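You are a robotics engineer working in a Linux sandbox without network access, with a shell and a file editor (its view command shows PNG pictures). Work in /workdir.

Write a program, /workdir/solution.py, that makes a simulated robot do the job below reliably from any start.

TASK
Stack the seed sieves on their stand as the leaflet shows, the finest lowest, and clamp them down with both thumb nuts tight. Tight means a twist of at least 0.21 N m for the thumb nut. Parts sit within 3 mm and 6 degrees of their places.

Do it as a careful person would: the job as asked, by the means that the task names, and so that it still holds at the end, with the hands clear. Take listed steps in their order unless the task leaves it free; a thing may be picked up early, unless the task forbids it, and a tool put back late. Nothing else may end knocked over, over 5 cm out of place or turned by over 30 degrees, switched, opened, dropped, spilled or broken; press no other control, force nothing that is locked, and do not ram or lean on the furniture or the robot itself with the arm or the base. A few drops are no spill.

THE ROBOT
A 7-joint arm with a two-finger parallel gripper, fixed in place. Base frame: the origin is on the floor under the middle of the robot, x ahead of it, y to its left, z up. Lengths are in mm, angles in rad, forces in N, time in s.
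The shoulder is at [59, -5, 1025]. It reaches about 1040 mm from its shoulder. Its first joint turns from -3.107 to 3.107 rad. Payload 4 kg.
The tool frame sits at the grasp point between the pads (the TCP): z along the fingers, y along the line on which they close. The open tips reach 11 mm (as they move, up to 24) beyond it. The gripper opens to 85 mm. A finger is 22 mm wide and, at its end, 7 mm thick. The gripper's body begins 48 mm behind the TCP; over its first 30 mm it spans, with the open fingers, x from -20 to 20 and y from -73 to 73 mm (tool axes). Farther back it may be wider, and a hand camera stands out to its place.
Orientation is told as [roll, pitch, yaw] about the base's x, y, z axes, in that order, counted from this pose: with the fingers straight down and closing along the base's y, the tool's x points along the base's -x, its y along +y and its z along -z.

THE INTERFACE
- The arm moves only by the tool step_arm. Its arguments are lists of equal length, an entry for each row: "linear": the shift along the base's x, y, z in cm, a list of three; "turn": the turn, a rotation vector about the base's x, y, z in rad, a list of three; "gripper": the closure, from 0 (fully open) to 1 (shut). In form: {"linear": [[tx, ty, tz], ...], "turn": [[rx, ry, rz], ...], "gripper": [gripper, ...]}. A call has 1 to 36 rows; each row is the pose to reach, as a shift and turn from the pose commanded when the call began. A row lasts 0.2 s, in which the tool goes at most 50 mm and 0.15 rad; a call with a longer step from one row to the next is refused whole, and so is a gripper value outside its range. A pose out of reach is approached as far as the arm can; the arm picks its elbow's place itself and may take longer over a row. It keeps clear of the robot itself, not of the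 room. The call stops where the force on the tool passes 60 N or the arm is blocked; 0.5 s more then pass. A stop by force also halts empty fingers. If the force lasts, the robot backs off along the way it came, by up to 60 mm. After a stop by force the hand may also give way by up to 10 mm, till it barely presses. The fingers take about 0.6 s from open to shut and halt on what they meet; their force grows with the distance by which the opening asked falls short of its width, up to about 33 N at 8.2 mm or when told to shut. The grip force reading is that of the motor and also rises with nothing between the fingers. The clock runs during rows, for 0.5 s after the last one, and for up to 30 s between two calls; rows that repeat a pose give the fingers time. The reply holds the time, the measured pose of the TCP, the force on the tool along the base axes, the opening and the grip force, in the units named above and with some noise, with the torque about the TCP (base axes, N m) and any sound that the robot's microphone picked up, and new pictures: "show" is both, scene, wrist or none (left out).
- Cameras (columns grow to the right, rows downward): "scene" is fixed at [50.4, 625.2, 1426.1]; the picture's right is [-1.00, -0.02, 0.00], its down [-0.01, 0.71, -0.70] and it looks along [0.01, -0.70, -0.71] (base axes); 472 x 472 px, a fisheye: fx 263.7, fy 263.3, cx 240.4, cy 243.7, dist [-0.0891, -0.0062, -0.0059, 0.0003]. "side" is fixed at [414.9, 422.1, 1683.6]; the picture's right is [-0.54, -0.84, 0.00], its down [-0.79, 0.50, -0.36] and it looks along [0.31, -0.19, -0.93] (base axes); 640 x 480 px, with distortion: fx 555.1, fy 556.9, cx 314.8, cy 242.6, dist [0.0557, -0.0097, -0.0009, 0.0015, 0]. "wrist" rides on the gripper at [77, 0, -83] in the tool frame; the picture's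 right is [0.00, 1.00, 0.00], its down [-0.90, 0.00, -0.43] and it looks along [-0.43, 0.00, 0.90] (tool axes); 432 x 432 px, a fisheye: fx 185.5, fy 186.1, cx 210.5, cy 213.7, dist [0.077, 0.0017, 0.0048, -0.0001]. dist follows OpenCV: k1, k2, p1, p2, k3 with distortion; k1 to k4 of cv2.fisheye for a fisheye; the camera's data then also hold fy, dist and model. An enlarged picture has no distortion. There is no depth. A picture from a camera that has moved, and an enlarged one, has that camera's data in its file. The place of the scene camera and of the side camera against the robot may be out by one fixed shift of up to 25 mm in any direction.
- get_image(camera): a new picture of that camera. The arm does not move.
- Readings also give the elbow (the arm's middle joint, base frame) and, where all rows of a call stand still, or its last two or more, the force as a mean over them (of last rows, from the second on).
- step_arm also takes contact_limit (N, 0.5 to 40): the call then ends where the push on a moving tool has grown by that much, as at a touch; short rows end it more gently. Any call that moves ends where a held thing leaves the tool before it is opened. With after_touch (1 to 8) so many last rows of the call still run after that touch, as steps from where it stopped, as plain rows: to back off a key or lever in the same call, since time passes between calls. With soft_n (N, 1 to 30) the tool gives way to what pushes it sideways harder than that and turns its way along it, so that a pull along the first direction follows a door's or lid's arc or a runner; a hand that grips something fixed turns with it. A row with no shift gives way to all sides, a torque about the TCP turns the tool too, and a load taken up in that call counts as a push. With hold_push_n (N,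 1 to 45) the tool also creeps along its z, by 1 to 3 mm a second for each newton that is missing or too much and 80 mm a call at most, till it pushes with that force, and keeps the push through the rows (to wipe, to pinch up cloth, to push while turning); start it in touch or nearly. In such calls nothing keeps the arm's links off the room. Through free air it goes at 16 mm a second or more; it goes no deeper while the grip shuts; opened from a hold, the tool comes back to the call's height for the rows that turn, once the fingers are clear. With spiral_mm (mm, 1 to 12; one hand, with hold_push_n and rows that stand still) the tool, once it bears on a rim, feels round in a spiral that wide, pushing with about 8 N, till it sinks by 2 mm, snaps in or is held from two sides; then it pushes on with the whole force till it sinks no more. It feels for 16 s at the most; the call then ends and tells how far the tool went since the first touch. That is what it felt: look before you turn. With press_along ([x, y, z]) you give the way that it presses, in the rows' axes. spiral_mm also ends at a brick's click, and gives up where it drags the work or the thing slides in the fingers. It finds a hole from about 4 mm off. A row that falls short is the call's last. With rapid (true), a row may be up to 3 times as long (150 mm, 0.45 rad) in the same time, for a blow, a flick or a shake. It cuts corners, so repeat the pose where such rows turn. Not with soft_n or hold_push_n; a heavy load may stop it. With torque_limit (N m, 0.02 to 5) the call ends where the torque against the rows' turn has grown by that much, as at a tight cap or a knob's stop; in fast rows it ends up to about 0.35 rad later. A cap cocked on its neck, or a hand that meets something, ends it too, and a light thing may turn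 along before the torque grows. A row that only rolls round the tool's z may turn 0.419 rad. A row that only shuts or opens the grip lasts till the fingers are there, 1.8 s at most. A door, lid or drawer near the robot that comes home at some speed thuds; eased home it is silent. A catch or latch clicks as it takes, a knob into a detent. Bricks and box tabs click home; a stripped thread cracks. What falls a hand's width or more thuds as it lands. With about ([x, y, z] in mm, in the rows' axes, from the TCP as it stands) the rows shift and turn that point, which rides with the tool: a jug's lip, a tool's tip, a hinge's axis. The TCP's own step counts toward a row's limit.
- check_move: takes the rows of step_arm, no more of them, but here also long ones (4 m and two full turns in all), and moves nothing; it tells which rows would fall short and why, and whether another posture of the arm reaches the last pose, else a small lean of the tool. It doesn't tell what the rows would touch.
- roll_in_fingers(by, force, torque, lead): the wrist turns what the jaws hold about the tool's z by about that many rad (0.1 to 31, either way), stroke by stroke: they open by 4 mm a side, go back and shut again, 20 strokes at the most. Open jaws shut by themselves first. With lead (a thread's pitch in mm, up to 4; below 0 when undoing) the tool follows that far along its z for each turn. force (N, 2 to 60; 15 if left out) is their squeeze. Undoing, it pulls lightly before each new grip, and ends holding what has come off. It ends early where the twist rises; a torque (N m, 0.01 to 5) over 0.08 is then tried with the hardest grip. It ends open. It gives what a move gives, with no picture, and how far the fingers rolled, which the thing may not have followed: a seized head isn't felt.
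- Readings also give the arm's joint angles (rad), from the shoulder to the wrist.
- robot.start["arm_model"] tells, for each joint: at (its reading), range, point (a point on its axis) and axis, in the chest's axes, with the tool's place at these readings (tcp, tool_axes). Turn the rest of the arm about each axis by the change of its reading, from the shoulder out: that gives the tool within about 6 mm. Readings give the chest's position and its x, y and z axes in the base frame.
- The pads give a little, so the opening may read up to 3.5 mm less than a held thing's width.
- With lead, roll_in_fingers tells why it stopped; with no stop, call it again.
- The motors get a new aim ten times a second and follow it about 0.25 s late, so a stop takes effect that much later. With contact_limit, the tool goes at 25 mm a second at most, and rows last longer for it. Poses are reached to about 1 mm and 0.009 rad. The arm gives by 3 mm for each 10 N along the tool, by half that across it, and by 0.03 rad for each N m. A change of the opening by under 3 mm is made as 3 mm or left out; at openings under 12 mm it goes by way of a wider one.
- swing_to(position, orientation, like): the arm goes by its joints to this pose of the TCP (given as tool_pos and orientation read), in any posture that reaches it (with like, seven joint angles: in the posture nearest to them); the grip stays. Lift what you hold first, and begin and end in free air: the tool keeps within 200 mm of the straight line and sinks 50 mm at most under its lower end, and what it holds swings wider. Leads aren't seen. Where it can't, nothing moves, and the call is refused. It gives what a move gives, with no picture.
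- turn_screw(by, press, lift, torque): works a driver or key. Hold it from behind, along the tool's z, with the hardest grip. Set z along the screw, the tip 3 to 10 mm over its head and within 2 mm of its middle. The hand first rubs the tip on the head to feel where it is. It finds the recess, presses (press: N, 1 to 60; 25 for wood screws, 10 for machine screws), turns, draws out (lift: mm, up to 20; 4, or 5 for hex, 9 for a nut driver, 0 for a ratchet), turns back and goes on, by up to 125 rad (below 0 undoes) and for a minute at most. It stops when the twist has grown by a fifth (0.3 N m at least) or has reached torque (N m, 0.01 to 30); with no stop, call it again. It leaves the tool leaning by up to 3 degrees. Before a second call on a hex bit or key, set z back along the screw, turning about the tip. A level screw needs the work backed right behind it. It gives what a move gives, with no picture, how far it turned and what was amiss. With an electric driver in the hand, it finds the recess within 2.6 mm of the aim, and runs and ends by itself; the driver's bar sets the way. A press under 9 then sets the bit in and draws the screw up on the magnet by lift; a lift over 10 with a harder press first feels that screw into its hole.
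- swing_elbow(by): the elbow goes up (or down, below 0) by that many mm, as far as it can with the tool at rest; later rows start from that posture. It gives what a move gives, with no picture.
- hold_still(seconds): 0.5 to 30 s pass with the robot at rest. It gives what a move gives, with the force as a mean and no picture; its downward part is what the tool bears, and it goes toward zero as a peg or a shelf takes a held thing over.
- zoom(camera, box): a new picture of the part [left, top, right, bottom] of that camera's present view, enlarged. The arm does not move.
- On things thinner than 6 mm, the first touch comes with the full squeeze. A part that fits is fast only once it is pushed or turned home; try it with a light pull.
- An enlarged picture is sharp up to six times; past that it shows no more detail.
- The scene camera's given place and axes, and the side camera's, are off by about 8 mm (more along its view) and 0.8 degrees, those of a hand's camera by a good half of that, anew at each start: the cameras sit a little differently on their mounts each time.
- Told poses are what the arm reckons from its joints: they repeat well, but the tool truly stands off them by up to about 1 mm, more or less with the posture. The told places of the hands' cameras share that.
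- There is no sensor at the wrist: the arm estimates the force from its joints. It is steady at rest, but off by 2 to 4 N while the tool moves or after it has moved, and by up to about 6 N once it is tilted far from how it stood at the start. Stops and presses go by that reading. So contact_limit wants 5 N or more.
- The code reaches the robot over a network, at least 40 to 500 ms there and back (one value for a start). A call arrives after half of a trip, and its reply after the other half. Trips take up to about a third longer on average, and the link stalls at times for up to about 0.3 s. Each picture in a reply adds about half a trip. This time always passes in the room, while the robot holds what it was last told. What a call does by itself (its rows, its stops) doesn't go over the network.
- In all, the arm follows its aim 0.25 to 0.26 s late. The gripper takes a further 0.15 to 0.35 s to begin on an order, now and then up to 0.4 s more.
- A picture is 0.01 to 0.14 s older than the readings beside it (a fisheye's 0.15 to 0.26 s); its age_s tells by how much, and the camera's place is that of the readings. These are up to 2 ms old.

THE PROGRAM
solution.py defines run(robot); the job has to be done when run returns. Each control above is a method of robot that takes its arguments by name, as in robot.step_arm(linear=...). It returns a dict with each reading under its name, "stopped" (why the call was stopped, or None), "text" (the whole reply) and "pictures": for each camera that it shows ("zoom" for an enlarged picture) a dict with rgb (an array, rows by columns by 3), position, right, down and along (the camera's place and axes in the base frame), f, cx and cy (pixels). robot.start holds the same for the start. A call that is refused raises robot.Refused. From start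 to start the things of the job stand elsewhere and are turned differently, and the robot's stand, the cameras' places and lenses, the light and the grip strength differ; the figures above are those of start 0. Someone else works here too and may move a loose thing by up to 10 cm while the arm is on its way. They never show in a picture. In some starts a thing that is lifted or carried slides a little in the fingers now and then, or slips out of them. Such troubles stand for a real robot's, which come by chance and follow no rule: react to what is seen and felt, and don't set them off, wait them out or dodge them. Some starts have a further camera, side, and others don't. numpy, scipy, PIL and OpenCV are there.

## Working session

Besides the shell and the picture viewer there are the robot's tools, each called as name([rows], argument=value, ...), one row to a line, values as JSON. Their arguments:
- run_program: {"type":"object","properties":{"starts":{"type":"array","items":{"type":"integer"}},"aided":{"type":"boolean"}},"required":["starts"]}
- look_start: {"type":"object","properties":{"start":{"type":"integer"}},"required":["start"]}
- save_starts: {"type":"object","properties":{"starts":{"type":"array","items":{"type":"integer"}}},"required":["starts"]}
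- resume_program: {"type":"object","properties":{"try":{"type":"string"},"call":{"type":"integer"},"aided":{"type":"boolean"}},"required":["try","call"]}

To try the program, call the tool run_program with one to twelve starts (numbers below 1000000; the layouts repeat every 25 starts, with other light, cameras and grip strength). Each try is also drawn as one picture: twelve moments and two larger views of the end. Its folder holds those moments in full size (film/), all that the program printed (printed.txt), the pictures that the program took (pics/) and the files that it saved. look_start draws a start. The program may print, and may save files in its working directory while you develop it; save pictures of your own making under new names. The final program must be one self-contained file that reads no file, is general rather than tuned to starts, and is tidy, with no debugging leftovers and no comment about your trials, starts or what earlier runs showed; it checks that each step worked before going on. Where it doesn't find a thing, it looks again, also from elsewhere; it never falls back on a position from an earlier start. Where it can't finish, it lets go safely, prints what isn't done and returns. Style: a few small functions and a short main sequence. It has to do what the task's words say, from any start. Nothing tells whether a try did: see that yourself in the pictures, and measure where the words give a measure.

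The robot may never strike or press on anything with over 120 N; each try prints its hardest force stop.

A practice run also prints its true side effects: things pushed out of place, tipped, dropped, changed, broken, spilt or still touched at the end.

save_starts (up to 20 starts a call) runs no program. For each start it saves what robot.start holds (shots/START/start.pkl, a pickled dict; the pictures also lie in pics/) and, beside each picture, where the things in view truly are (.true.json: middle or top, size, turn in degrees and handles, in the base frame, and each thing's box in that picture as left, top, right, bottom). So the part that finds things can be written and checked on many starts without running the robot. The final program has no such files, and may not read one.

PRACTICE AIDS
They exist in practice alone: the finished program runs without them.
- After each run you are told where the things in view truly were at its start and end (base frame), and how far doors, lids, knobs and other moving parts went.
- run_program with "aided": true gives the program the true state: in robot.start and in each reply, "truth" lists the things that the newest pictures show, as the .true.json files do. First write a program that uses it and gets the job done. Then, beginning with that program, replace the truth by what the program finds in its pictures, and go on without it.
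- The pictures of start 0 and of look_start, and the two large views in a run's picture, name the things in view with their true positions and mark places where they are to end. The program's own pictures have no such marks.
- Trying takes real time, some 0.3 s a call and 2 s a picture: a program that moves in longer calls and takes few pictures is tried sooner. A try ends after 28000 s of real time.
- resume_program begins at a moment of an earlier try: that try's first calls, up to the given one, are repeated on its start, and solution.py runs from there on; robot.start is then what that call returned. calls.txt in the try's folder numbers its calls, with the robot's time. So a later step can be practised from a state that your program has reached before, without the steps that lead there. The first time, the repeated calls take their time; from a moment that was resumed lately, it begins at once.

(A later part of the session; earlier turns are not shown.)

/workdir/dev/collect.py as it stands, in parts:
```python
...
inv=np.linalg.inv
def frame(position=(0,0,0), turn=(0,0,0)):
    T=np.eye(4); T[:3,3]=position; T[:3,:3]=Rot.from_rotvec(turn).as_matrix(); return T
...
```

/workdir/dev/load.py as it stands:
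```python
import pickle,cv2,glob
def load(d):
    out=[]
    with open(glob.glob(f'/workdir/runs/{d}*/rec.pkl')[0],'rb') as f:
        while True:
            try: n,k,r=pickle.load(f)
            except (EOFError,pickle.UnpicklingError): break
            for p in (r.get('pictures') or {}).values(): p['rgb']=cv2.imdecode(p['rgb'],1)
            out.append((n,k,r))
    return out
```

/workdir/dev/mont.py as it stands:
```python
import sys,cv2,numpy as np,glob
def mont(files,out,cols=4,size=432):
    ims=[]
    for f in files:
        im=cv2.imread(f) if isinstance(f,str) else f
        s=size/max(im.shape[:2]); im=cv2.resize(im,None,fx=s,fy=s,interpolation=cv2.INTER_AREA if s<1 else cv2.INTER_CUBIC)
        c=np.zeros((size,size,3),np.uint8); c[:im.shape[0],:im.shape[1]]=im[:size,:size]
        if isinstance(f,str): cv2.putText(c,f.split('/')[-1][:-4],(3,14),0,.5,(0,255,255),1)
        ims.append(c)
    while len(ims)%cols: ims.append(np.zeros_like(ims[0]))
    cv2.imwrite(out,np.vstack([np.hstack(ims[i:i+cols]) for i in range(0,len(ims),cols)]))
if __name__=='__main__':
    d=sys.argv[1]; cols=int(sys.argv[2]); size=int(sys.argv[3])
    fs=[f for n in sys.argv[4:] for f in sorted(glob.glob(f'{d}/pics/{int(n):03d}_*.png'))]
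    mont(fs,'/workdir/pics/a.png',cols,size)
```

run_program(starts=[62,63,64,65,66,67,69,70,71,72,73,74], aided=true)

```text
start 62: the program ran to its end; ended at 75 s after 75 calls; force stops 0; side effects: none; picture: runs/015_start62/film.png
truly, at the start (base frame, mm): sieve stand middle [667.0, 112.0, 842.0], turned -162.0 degrees; catch pan middle [630.0, 293.0, 764.0], turned -68.0 degrees; blue sieve middle [706.0, -150.0, 764.0], turned -64.0 degrees; green sieve middle [519.0, 188.0, 761.0], turned -123.0 degrees; yellow sieve middle [606.0, -73.0, 764.0], turned -118.0 degrees; red sieve middle [771.0, 283.0, 764.0], turned 34.0 degrees; sieve lid middle [739.0, -52.0, 761.0], turned -86.0 degrees; clamp bar middle [821.0, 52.0, 762.0], turned 79.0 degrees; thumb nut middle [574.0, 368.0, 754.0], turned 57.0 degrees; thumb nut middle [607.0, -157.0, 757.0], turned -90.0 degrees; sieve board middle [689.0, 90.0, 750.0], turned -90.0 degrees
truly, at the end (base frame, mm): sieve stand middle [667.0, 112.0, 842.0], turned -162.0 degrees; catch pan middle [630.0, 293.0, 764.0], turned -68.0 degrees; blue sieve middle [706.0, -150.0, 764.0], turned -64.0 degrees; green sieve middle [519.0, 188.0, 761.0], turned -123.0 degrees; yellow sieve middle [606.0, -73.0, 764.0], turned -118.0 degrees; red sieve middle [771.0, 283.0, 764.0], turned 34.0 degrees; sieve lid middle [739.0, -52.0, 761.0], turned -86.0 degrees; clamp bar middle [821.0, 52.0, 762.0], turned 79.0 degrees; thumb nut middle [574.0, 368.0, 754.0], turned 57.0 degrees; thumb nut middle [607.0, -157.0, 757.0], turned -90.0 degrees; clear tube middle [776.0, -325.0, 806.0], turned -90.0 degrees; clear tube middle [836.0, -325.0, 806.0], turned -90.0 degrees; walnut peg middle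 [798.0, -385.0, 790.0], turned -90.0 degrees; sieve board middle [689.0, 90.0, 750.0], turned -90.0 degrees; clear tube middle [896.0, -325.0, 806.0], turned -90.0 degrees; oak upright middle [926.0, -385.0, 821.0], turned -90.0 degrees

start 63: the program ran to its end; ended at 88 s after 75 calls; force stops 0; side effects: none; picture: runs/015_start63/film.png
truly, at the start (base frame, mm): sieve stand middle [539.0, 247.0, 842.0], turned -45.0 degrees; catch pan middle [406.0, 310.0, 764.0], turned 137.0 degrees; blue sieve middle [740.0, 119.0, 764.0], turned 38.0 degrees; green sieve middle [266.0, 327.0, 764.0], turned -135.0 degrees; yellow sieve middle [573.0, 75.0, 764.0], turned 59.0 degrees; red sieve middle [425.0, 428.0, 764.0], turned 145.0 degrees; sieve lid middle [611.0, 148.0, 761.0], turned -43.0 degrees; clamp bar middle [653.0, 338.0, 762.0], turned 149.0 degrees; thumb nut middle [504.0, 461.0, 757.0], turned -151.0 degrees; thumb nut middle [661.0, 87.0, 757.0], turned -18.0 degrees; fleece middle [392.0, 640.0, 757.0], its own corners [[494.0, 606.0, 741.0], [456.0, 715.0, 742.0], [306.0, 626.0, 741.0], [354.0, 517.0, 741.0]], 28% lying open
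truly, at the end (base frame, mm): sieve stand middle [539.0, 247.0, 842.0], turned -45.0 degrees; catch pan middle [406.0, 310.0, 764.0], turned 137.0 degrees; blue sieve middle [740.0, 119.0, 764.0], turned 38.0 degrees; green sieve middle [266.0, 327.0, 764.0], turned -135.0 degrees; yellow sieve middle [573.0, 75.0, 764.0], turned 59.0 degrees; red sieve middle [425.0, 428.0, 764.0], turned 145.0 degrees; sieve lid middle [611.0, 148.0, 761.0], turned -43.0 degrees; clamp bar middle [653.0, 338.0, 762.0], turned 149.0 degrees; thumb nut middle [504.0, 461.0, 757.0], turned -151.0 degrees; thumb nut middle [661.0, 87.0, 757.0], turned -18.0 degrees; clear tube middle [885.0, 1.0, 806.0], turned -45.0 degrees; sieve board middle [546.0, 254.0, 750.0], turned -45.0 degrees; clear tube middle [927.0, 43.0, 806.0], turned -45.0 degrees; walnut peg middle [943.0, -26.0, 790.0], turned -45.0 degrees; clear tube middle [969.0, 86.0, 806.0], turned -45.0 degrees; clear tube middle [1012.0, 128.0, 806.0], turned -45.0 degrees

start 64: the program ran to its end; ended at 72 s after 75 calls; force stops 0; side effects: none; picture: runs/015_start64/film.png
truly, at the start (base frame, mm): sieve stand middle [679.0, 140.0, 842.0], turned -90.0 degrees; catch pan middle [646.0, 283.0, 764.0], turned 2.0 degrees; blue sieve middle [598.0, -38.0, 764.0], turned 33.0 degrees; green sieve middle [521.0, 408.0, 762.0], turned -119.0 degrees; yellow sieve middle [577.0, 98.0, 764.0], turned -10.0 degrees; red sieve middle [759.0, 317.0, 764.0], turned 158.0 degrees; sieve lid middle [709.0, 5.0, 761.0], turned -90.0 degrees; clamp bar middle [820.0, 68.0, 762.0], turned -81.0 degrees; thumb nut middle [567.0, 178.0, 757.0], turned 48.0 degrees; thumb nut middle [688.0, -90.0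, 757.0], turned 133.0 degrees; clear tube middle [776.0, -275.0, 806.0], turned -90.0 degrees; walnut peg middle [798.0, -335.0, 790.0], turned -90.0 degrees; clear tube middle [836.0, -275.0, 806.0], turned -90.0 degrees
truly, at the end (base frame, mm): sieve stand middle [679.0, 140.0, 842.0], turned -90.0 degrees; catch pan middle [646.0, 283.0, 764.0], turned 2.0 degrees; blue sieve middle [598.0, -38.0, 764.0], turned 33.0 degrees; green sieve middle [521.0, 408.0, 762.0], turned -119.0 degrees; yellow sieve middle [577.0, 98.0, 764.0], turned -10.0 degrees; red sieve middle [759.0, 317.0, 764.0], turned 158.0 degrees; sieve lid middle [709.0, 5.0, 761.0], turned -90.0 degrees; clamp bar middle [820.0, 68.0, 762.0], turned -81.0 degrees; thumb nut middle [567.0, 178.0, 757.0], turned 48.0 degrees; thumb nut middle [688.0, -90.0, 757.0], turned 133.0 degrees; clear tube middle [776.0, -275.0, 806.0], turned -90.0 degrees; clear tube middle [836.0, -275.0, 806.0], turned -90.0 degrees; walnut peg middle [798.0, -335.0, 790.0], turned -90.0 degrees; sieve board middle [689.0, 140.0, 750.0], turned -90.0 degrees; clear tube middle [896.0, -275.0, 806.0], turned -90.0 degrees; clear tube middle [956.0, -275.0, 806.0], turned -90.0 degrees
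SHORT 2.0346989949375613 None [-0.171, 0.606, -0.18, 1.248, 0.101, 1.295, 0.534]

start 65: the program ran to its end; ended at 93 s after 75 calls; force stops 0; side effects: none; picture: runs/015_start65/film.png
truly, at the start (base frame, mm): sieve stand middle [225.0, -523.0, 842.0], turned -135.0 degrees; catch pan middle [218.0, -381.0, 764.0], turned -173.0 degrees; blue sieve middle [94.0, -588.0, 764.0], turned 42.0 degrees; green sieve middle [87.0, -462.0, 764.0], turned -39.0 degrees; yellow sieve middle [39.0, -686.0, 764.0], turned 112.0 degrees; red sieve middle [416.0, -418.0, 764.0], turned 22.0 degrees; sieve lid middle [151.0, -639.0, 761.0], turned -135.0 degrees; clamp bar middle [287.0, -665.0, 760.0], turned -146.0 degrees; thumb nut middle [453.0, -538.0, 755.0], turned -84.0 degrees; thumb nut middle [13.0, -597.0, 757.0], turned 131.0 degrees; sieve board middle [233.0, -530.0, 750.0], turned -135.0 degrees
truly, at the end (base frame, mm): sieve stand middle [225.0, -523.0, 842.0], turned -135.0 degrees; catch pan middle [218.0, -381.0, 764.0], turned -173.0 degrees; blue sieve middle [94.0, -588.0, 764.0], turned 42.0 degrees; green sieve middle [87.0, -462.0, 764.0], turned -39.0 degrees; yellow sieve middle [39.0, -686.0, 764.0], turned 112.0 degrees; red sieve middle [416.0, -418.0, 764.0], turned 22.0 degrees; sieve lid middle [151.0, -639.0, 761.0], turned -135.0 degrees; clamp bar middle [287.0, -665.0, 760.0], turned -146.0 degrees; thumb nut middle [453.0, -538.0, 755.0], turned -84.0 degrees; thumb nut middle [13.0, -597.0, 757.0], turned 131.0 degrees; sieve board middle [233.0, -530.0, 750.0], turned -135.0 degrees; clear tube middle [1.0, -885.0, 806.0], turned -135.0 degrees; clear tube middle [43.0, -927.0, 806.0],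 turned -135.0 degrees; walnut peg middle [-26.0, -943.0, 790.0], turned -135.0 degrees; clear tube middle [85.0, -969.0, 806.0], turned -135.0 degrees

start 66: the program ran to its end; ended at 79 s after 75 calls; force stops 0; side effects: none; picture: runs/015_start66/film.png
truly, at the start (base frame, mm): sieve stand middle [532.0, 308.0, 842.0], turned -46.0 degrees; catch pan middle [348.0, 349.0, 764.0], turned -178.0 degrees; blue sieve middle [704.0, 158.0, 764.0], turned -161.0 degrees; green sieve middle [323.0, 492.0, 763.0], turned -72.0 degrees; yellow sieve middle [518.0, 180.0, 764.0], turned -146.0 degrees; red sieve middle [470.0, 450.0, 764.0], turned -46.0 degrees; sieve lid middle [665.0, 248.0, 761.0], turned -150.0 degrees; clamp bar middle [654.0, 422.0, 755.0], turned -29.0 degrees; thumb nut middle [445.0, 541.0, 757.0], turned -4.0 degrees; thumb nut middle [616.0, 105.0, 757.0], turned -143.0 degrees; sieve board middle [539.0, 315.0, 750.0], turned -46.0 degrees
truly, at the end (base frame, mm): sieve stand middle [532.0, 308.0, 842.0], turned -46.0 degrees; catch pan middle [348.0, 349.0, 764.0], turned -178.0 degrees; blue sieve middle [704.0, 158.0, 764.0], turned -161.0 degrees; green sieve middle [323.0, 492.0, 763.0], turned -72.0 degrees; yellow sieve middle [518.0, 180.0, 764.0], turned -146.0 degrees; red sieve middle [470.0, 450.0, 764.0], turned -46.0 degrees; sieve lid middle [665.0, 248.0, 761.0], turned -150.0 degrees; clamp bar middle [654.0, 422.0, 755.0], turned -29.0 degrees; thumb nut middle [445.0, 541.0, 757.0], turned -4.0 degrees; thumb nut middle [616.0, 105.0, 757.0], turned -143.0 degrees; clear tube middle [885.0, 71.0, 806.0], turned -45.0 degrees; sieve board middle [539.0, 315.0, 750.0], turned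 -46.0 degrees; clear tube middle [927.0, 114.0, 806.0], turned -45.0 degrees; walnut peg middle [943.0, 45.0, 790.0], turned -45.0 degrees; clear tube middle [969.0, 156.0, 806.0], turned -45.0 degrees; clear tube middle [1012.0, 199.0, 806.0], turned -45.0 degrees

start 67: the program ran to its end; ended at 99 s after 75 calls; force stops 0; side effects: none; picture: runs/015_start67/film.png
truly, at the start (base frame, mm): sieve stand middle [634.0, 139.0, 842.0], turned -89.0 degrees; catch pan middle [591.0, 336.0, 764.0], turned -3.0 degrees; blue sieve middle [667.0, -76.0, 764.0], turned 12.0 degrees; green sieve middle [497.0, 94.0, 764.0], turned 43.0 degrees; yellow sieve middle [535.0, -17.0, 764.0], turned 56.0 degrees; red sieve middle [694.0, 332.0, 764.0], turned -180.0 degrees; sieve lid middle [691.0, 10.0, 761.0], turned -80.0 degrees; clamp bar middle [833.0, 93.0, 747.0], turned -89.0 degrees; thumb nut middle [768.0, 266.0, 757.0], turned -133.0 degrees; thumb nut middle [592.0, -103.0, 757.0], turned 11.0 degrees
truly, at the end (base frame, mm): sieve stand middle [634.0, 139.0, 842.0], turned -89.0 degrees; catch pan middle [591.0, 336.0, 764.0], turned -3.0 degrees; blue sieve middle [667.0, -76.0, 764.0], turned 12.0 degrees; green sieve middle [497.0, 94.0, 764.0], turned 43.0 degrees; yellow sieve middle [535.0, -17.0, 764.0], turned 56.0 degrees; red sieve middle [694.0, 332.0, 764.0], turned -180.0 degrees; sieve lid middle [691.0, 10.0, 761.0], turned -80.0 degrees; clamp bar middle [833.0, 93.0, 747.0], turned -89.0 degrees; thumb nut middle [768.0, 266.0, 757.0], turned -133.0 degrees; thumb nut middle [592.0, -103.0, 757.0], turned 11.0 degrees; clear tube middle [726.0, -275.0, 806.0], turned -90.0 degrees; clear tube middle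 [786.0, -275.0, 806.0], turned -90.0 degrees; walnut peg middle [748.0, -335.0, 790.0], turned -90.0 degrees; sieve board middle [644.0, 139.0, 750.0], turned -89.0 degrees; clear tube middle [846.0, -275.0, 806.0], turned -90.0 degrees; clear tube middle [906.0, -275.0, 806.0], turned -90.0 degrees

start 69: the program ran to its end; ended at 84 s after 75 calls; force stops 0; side effects: none; picture: runs/015_start69/film.png
truly, at the start (base frame, mm): sieve stand middle [629.0, 190.0, 842.0], turned -90.0 degrees; catch pan middle [562.0, 318.0, 764.0], turned -179.0 degrees; blue sieve middle [530.0, 86.0, 764.0], turned 94.0 degrees; green sieve middle [580.0, 437.0, 764.0], turned -6.0 degrees; yellow sieve middle [531.0, 178.0, 764.0], turned -91.0 degrees; red sieve middle [691.0, 369.0, 764.0], turned 96.0 degrees; sieve lid middle [659.0, 55.0, 761.0], turned -90.0 degrees; clamp bar middle [787.0, 68.0, 755.0], turned 117.0 degrees; thumb nut middle [486.0, 375.0, 757.0], turned 90.0 degrees; thumb nut middle [603.0, -4.0, 757.0], turned -9.0 degrees; sieve board middle [639.0, 190.0, 750.0], turned -90.0 degrees
truly, at the end (base frame, mm): sieve stand middle [629.0, 190.0, 842.0], turned -90.0 degrees; catch pan middle [562.0, 318.0, 764.0], turned -179.0 degrees; blue sieve middle [530.0, 86.0, 764.0], turned 94.0 degrees; green sieve middle [580.0, 437.0, 764.0], turned -6.0 degrees; yellow sieve middle [531.0, 178.0, 764.0], turned -91.0 degrees; red sieve middle [691.0, 369.0, 764.0], turned 96.0 degrees; sieve lid middle [659.0, 55.0, 761.0], turned -90.0 degrees; clamp bar middle [787.0, 68.0, 755.0], turned 117.0 degrees; thumb nut middle [486.0, 375.0, 757.0], turned 90.0 degrees; thumb nut middle [603.0, -4.0, 757.0], turned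 -9.0 degrees; sieve board middle [639.0, 190.0, 750.0], turned -90.0 degrees; clear tube middle [726.0, -225.0, 806.0], turned -90.0 degrees; clear tube middle [786.0, -225.0, 806.0], turned -90.0 degrees; walnut peg middle [748.0, -285.0, 790.0], turned -90.0 degrees; clear tube middle [846.0, -225.0, 806.0], turned -90.0 degrees; clear tube middle [906.0, -225.0, 806.0], turned -90.0 degrees

start 70: the program ran to its end; ended at 66 s after 75 calls; force stops 0; side effects: none; picture: runs/015_start70/film.png
truly, at the start (base frame, mm): sieve stand middle [495.0, 19.0, 842.0], turned -161.0 degrees; catch pan middle [570.0, 160.0, 764.0], turned 170.0 degrees; blue sieve middle [507.0, -184.0, 764.0], turned 101.0 degrees; green sieve middle [487.0, 296.0, 764.0], turned 124.0 degrees; yellow sieve middle [517.0, -95.0, 764.0], turned -90.0 degrees; red sieve middle [662.0, 175.0, 764.0], turned -60.0 degrees; sieve lid middle [652.0, -65.0, 761.0], turned -51.0 degrees; clamp bar middle [753.0, -13.0, 755.0], turned -76.0 degrees; thumb nut middle [689.0, 250.0, 757.0], turned -113.0 degrees; thumb nut middle [587.0, -166.0, 757.0], turned -131.0 degrees; sieve board middle [602.0, 40.0, 750.0], turned -90.0 degrees
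truly, at the end (base frame, mm): sieve stand middle [495.0, 19.0, 842.0], turned -161.0 degrees; catch pan middle [570.0, 160.0, 764.0], turned 170.0 degrees; blue sieve middle [507.0, -184.0, 764.0], turned 101.0 degrees; green sieve middle [487.0, 296.0, 764.0], turned 124.0 degrees; yellow sieve middle [517.0, -95.0, 764.0], turned -90.0 degrees; red sieve middle [662.0, 175.0, 764.0], turned -60.0 degrees; sieve lid middle [652.0, -65.0, 761.0], turned -51.0 degrees; clamp bar middle [753.0, -13.0, 755.0], turned -76.0 degrees; thumb nut middle [689.0, 250.0, 757.0], turned -113.0 degrees; thumb nut middle [587.0, -166.0, 757.0], turned -131.0 degrees; clear tube middle [676.0, -375.0, 806.0], turned -90.0 degrees; clear tube middle [736.0, -375.0, 806.0], turned -90.0 degrees; sieve board middle [602.0, 40.0, 750.0], turned -90.0 degrees; walnut peg middle [698.0, -435.0, 790.0], turned -90.0 degrees; clear tube middle [796.0, -375.0, 806.0], turned -90.0 degrees; clear tube middle [856.0, -375.0, 806.0], turned -90.0 degrees

start 71: the program ran to its end; ended at 67 s after 75 calls; force stops 0; side effects: none; picture: runs/015_start71/film.png
truly, at the start (base frame, mm): sieve stand middle [679.0, 140.0, 842.0], turned -90.0 degrees; catch pan middle [652.0, 297.0, 764.0], turned 62.0 degrees; blue sieve middle [683.0, -100.0, 764.0], turned 163.0 degrees; green sieve middle [521.0, 293.0, 762.0], turned 107.0 degrees; yellow sieve middle [663.0, -17.0, 764.0], turned -176.0 degrees; red sieve middle [746.0, 267.0, 764.0], turned -9.0 degrees; sieve lid middle [748.0, 9.0, 761.0], turned -39.0 degrees; clamp bar middle [818.0, 187.0, 763.0], turned 17.0 degrees; thumb nut middle [572.0, 180.0, 757.0], turned 55.0 degrees; thumb nut middle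 [595.0, -61.0, 757.0], turned 115.0 degrees; sieve board middle [689.0, 140.0, 750.0], turned -90.0 degrees
truly, at the end (base frame, mm): sieve stand middle [679.0, 140.0, 842.0], turned -90.0 degrees; catch pan middle [652.0, 297.0, 764.0], turned 62.0 degrees; blue sieve middle [683.0, -100.0, 764.0], turned 163.0 degrees; green sieve middle [521.0, 293.0, 762.0], turned 107.0 degrees; yellow sieve middle [663.0, -17.0, 764.0], turned -176.0 degrees; red sieve middle [746.0, 267.0, 764.0], turned -9.0 degrees; sieve lid middle [748.0, 9.0, 761.0], turned -39.0 degrees; clamp bar middle [818.0, 187.0, 763.0], turned 17.0 degrees; thumb nut middle [572.0, 180.0, 757.0], turned 55.0 degrees; thumb nut middle [595.0, -61.0, 757.0], turned 115.0 degrees; sieve board middle [689.0, 140.0, 750.0], turned -90.0 degrees; clear tube middle [776.0, -275.0, 806.0], turned -90.0 degrees; clear tube middle [836.0, -275.0, 806.0], turned -90.0 degrees; walnut peg middle [798.0, -335.0, 790.0], turned -90.0 degrees; clear tube middle [896.0, -275.0, 806.0], turned -90.0 degrees

start 72: the program ran to its end; ended at 67 s after 75 calls; force stops 0; side effects: none; picture: runs/015_start72/film.png
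truly, at the start (base frame, mm): sieve stand middle [729.0, -53.0, 842.0], turned 168.0 degrees; catch pan middle [600.0, 172.0, 764.0], turned -90.0 degrees; blue sieve middle [745.0, -188.0, 764.0], turned -90.0 degrees; green sieve middle [538.0, 315.0, 762.0], turned 106.0 degrees; yellow sieve middle [577.0, -107.0, 764.0], turned 159.0 degrees; red sieve middle [586.0, 10.0, 764.0], turned -149.0 degrees; sieve lid middle [655.0, -208.0, 761.0], turned 179.0 degrees; clamp bar middle [861.0, 131.0, 747.0], turned -83.0 degrees; thumb nut middle [549.0, 234.0, 757.0], turned -41.0 degrees; thumb nut middle [579.0, 90.0, 757.0], turned -137.0 degrees
truly, at the end (base frame, mm): sieve stand middle [729.0, -53.0, 842.0], turned 168.0 degrees; catch pan middle [600.0, 172.0, 764.0], turned -90.0 degrees; blue sieve middle [745.0, -188.0, 764.0], turned -90.0 degrees; green sieve middle [538.0, 315.0, 762.0], turned 106.0 degrees; yellow sieve middle [577.0, -107.0, 764.0], turned 159.0 degrees; red sieve middle [586.0, 10.0, 764.0], turned -149.0 degrees; sieve lid middle [655.0, -208.0, 761.0], turned 179.0 degrees; clamp bar middle [861.0, 131.0, 747.0], turned -83.0 degrees; thumb nut middle [549.0, 234.0, 757.0], turned -41.0 degrees; thumb nut middle [579.0, 90.0, 757.0], turned -137.0 degrees; sieve board middle [685.0, 37.0, 750.0], turned -90.0 degrees
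NO BOARD

start 73: the program ran to its end; ended at 78 s after 77 calls; force stops 0; side effects: none; picture: runs/015_start73/film.png
truly, at the start (base frame, mm): sieve stand middle [629.0, 190.0, 842.0], turned -90.0 degrees; catch pan middle [527.0, 239.0, 764.0], turned -15.0 degrees; blue sieve middle [648.0, -33.0, 764.0], turned 1.0 degrees; green sieve middle [545.0, 415.0, 764.0], turned -23.0 degrees; yellow sieve middle [554.0, 55.0, 764.0], turned -90.0 degrees; red sieve middle [684.0, 335.0, 764.0], turned -90.0 degrees; sieve lid middle [677.0, 65.0, 761.0], turned 85.0 degrees; clamp bar middle [762.0, 167.0, 764.0], turned 29.0 degrees; thumb nut middle [486.0, 337.0, 757.0], turned 122.0 degrees; thumb nut middle [536.0, -12.0, 757.0], turned 176.0 degrees; clear tube middle [726.0, -225.0, 806.0], turned -90.0 degrees; sieve board middle [639.0, 190.0, 750.0], turned -90.0 degrees
truly, at the end (base frame, mm): sieve stand middle [629.0, 190.0, 842.0], turned -90.0 degrees; catch pan middle [527.0, 239.0, 764.0], turned -15.0 degrees; blue sieve middle [648.0, -33.0, 764.0], turned 1.0 degrees; green sieve middle [545.0, 415.0, 764.0], turned -23.0 degrees; yellow sieve middle [554.0, 55.0, 764.0], turned -90.0 degrees; red sieve middle [684.0, 335.0, 764.0], turned -90.0 degrees; sieve lid middle [677.0, 65.0, 761.0], turned 85.0 degrees; clamp bar middle [762.0, 167.0, 764.0], turned 29.0 degrees; thumb nut middle [486.0, 337.0, 757.0], turned 122.0 degrees; thumb nut middle [536.0, -12.0, 757.0], turned 176.0 degrees; sieve board middle [639.0, 190.0, 750.0], turned -90.0 degrees; clear tube middle [726.0, -225.0, 806.0], turned -90.0 degrees; clear tube middle [786.0, -225.0, 806.0], turned -90.0 degrees; walnut peg middle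 [748.0, -285.0, 790.0], turned -90.0 degrees; clear tube middle [846.0, -225.0, 806.0], turned -90.0 degrees

start 74: the program ran to its end; ended at 89 s after 75 calls; force stops 0; side effects: none; picture: runs/015_start74/film.png
truly, at the start (base frame, mm): sieve stand middle [616.0, 248.0, 842.0], turned 24.0 degrees; catch pan middle [526.0, 392.0, 764.0], turned 131.0 degrees; blue sieve middle [531.0, 9.0, 764.0], turned -104.0 degrees; green sieve middle [635.0, 489.0, 764.0], turned -38.0 degrees; yellow sieve middle [554.0, 105.0, 764.0], turned -90.0 degrees; red sieve middle [684.0, 385.0, 764.0], turned -90.0 degrees; sieve lid middle [659.0, 105.0, 761.0], turned -90.0 degrees; clamp bar middle [789.0, 248.0, 755.0], turned -98.0 degrees; thumb nut middle [475.0, 508.0, 755.0], turned -6.0 degrees; thumb nut middle [607.0, 27.0, 757.0], turned 146.0 degrees
truly, at the end (base frame, mm): sieve stand middle [616.0, 248.0, 842.0], turned 24.0 degrees; catch pan middle [526.0, 392.0, 764.0], turned 131.0 degrees; blue sieve middle [531.0, 9.0, 764.0], turned -104.0 degrees; green sieve middle [635.0, 489.0, 764.0], turned -38.0 degrees; yellow sieve middle [554.0, 105.0, 764.0], turned -90.0 degrees; red sieve middle [684.0, 385.0, 764.0], turned -90.0 degrees; sieve lid middle [659.0, 105.0, 761.0], turned -90.0 degrees; clamp bar middle [789.0, 248.0, 755.0], turned -98.0 degrees; thumb nut middle [475.0, 508.0, 755.0], turned -6.0 degrees; thumb nut middle [607.0, 27.0, 757.0], turned 146.0 degrees; clear tube middle [726.0, -175.0, 806.0], turned -90.0 degrees; sieve board middle [639.0, 240.0, 750.0], turned -90.0 degrees; clear tube middle [786.0, -175.0, 806.0], turned -90.0 degrees; walnut peg middle [748.0, -235.0, 790.0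], turned -90.0 degrees; clear tube middle [846.0, -175.0, 806.0], turned -90.0 degrees; clear tube middle [906.0, -175.0, 806.0], turned -90.0 degrees
NO BOARD
```

```bash
cd /workdir; cat > dev/data.py <<'E'
import sys,json,glob,pickle,os; sys.path[:0]=['/workdir/dev','/workdir/src']
import numpy as np,cv2
from load import load
from mont import mont
np.set_printoptions(suppress=True,precision=2,linewidth=170)
STARTS=[s for s in range(50,75) if s!=68]
BOARD={0:(689,240,-90),1:(689,140,-90),2:(639,140,-90),3:(639,140,-90),4:(639,140,-90),5:(583,141,-90),6:(689,40,-90),7:(589,40,-90),8:(739,40,-90),9:(583,89,-91),10:(689,140,-90),11:(651,242,-90),12:(689,90,-90),13:(546,254,-45),14:(689,140,-90),15:(233,-530,-135),16:(539,315,-46),17:(644,139,-89),18:(639,190,-90),19:(639,190,-90),20:(602,40,-90),21:(689,140,-90),22:(685,37,-90),23:(639,190,-90),24:(639,240,-90)}
def truth(s):
    T={}
    for f in glob.glob(f'/workdir/shots/{s%25}/pics/*.true.json'):
        for t in json.load(open(f))['things']:
            n=t['name']
            if n=='thumb nut' and n in T and np.linalg.norm(np.subtract(T[n]['centre'],t['centre']))>5: n='nut2'
            T[n]=t
    return T
def data(s):
    L=load(f'01[45]_start{s}')
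    Z=[r['pictures']['zoom'] for n,k,r in L if n=='zoom']; G=[r['pictures']['wrist'] for n,k,r in L if n=='get_image']
    return dict(start=L[0][2],wide=Z[:2],fish=G,survey=Z[2:26],calib=Z[26:41],close=Z[41:])
E
python3 - <<'E'
import sys; sys.path.insert(0,'/workdir/dev')
from data import *
ims=[]
for s in (50,55,58,72,65,59):
    D=data(s); bx,by,ya=BOARD[s%25]; a=np.radians(ya)
    u,v=np.meshgrid(np.arange(-400,400),np.arange(400,-400,-1))
    P=np.stack([bx+u*np.cos(a)-v*np.sin(a),by+u*np.sin(a)+v*np.cos(a),0*u+741],-1)
    p=D['wide'][1]; q=(P-p['position'])@np.array([p['right'],p['down'],p['along']]).T
    uv=(q[...,:2]/q[...,2:]*p['f']+[p['cx'],p['cy']]).astype(np.float32)
    im=cv2.remap(p['rgb'],uv,None,cv2.INTER_CUBIC)[...,::-1].copy()
    for k in range(0,800,100): cv2.line(im,(k,0),(k,800),(255,0,0),1); cv2.line(im,(0,k),(800,k),(255,0,0),1)
    ims.append(im)
mont(ims,'/workdir/pics/a.png',3,600)
for s in range(25):
    T=truth(s)
    if 'sieve leaflet' in T: t=T['sieve leaflet']; print(s,np.subtract(t['centre'][:2],BOARD[s][:2]),t['size'],t['yaw'],t['tilt'])
E
```

```text
(no output)
```

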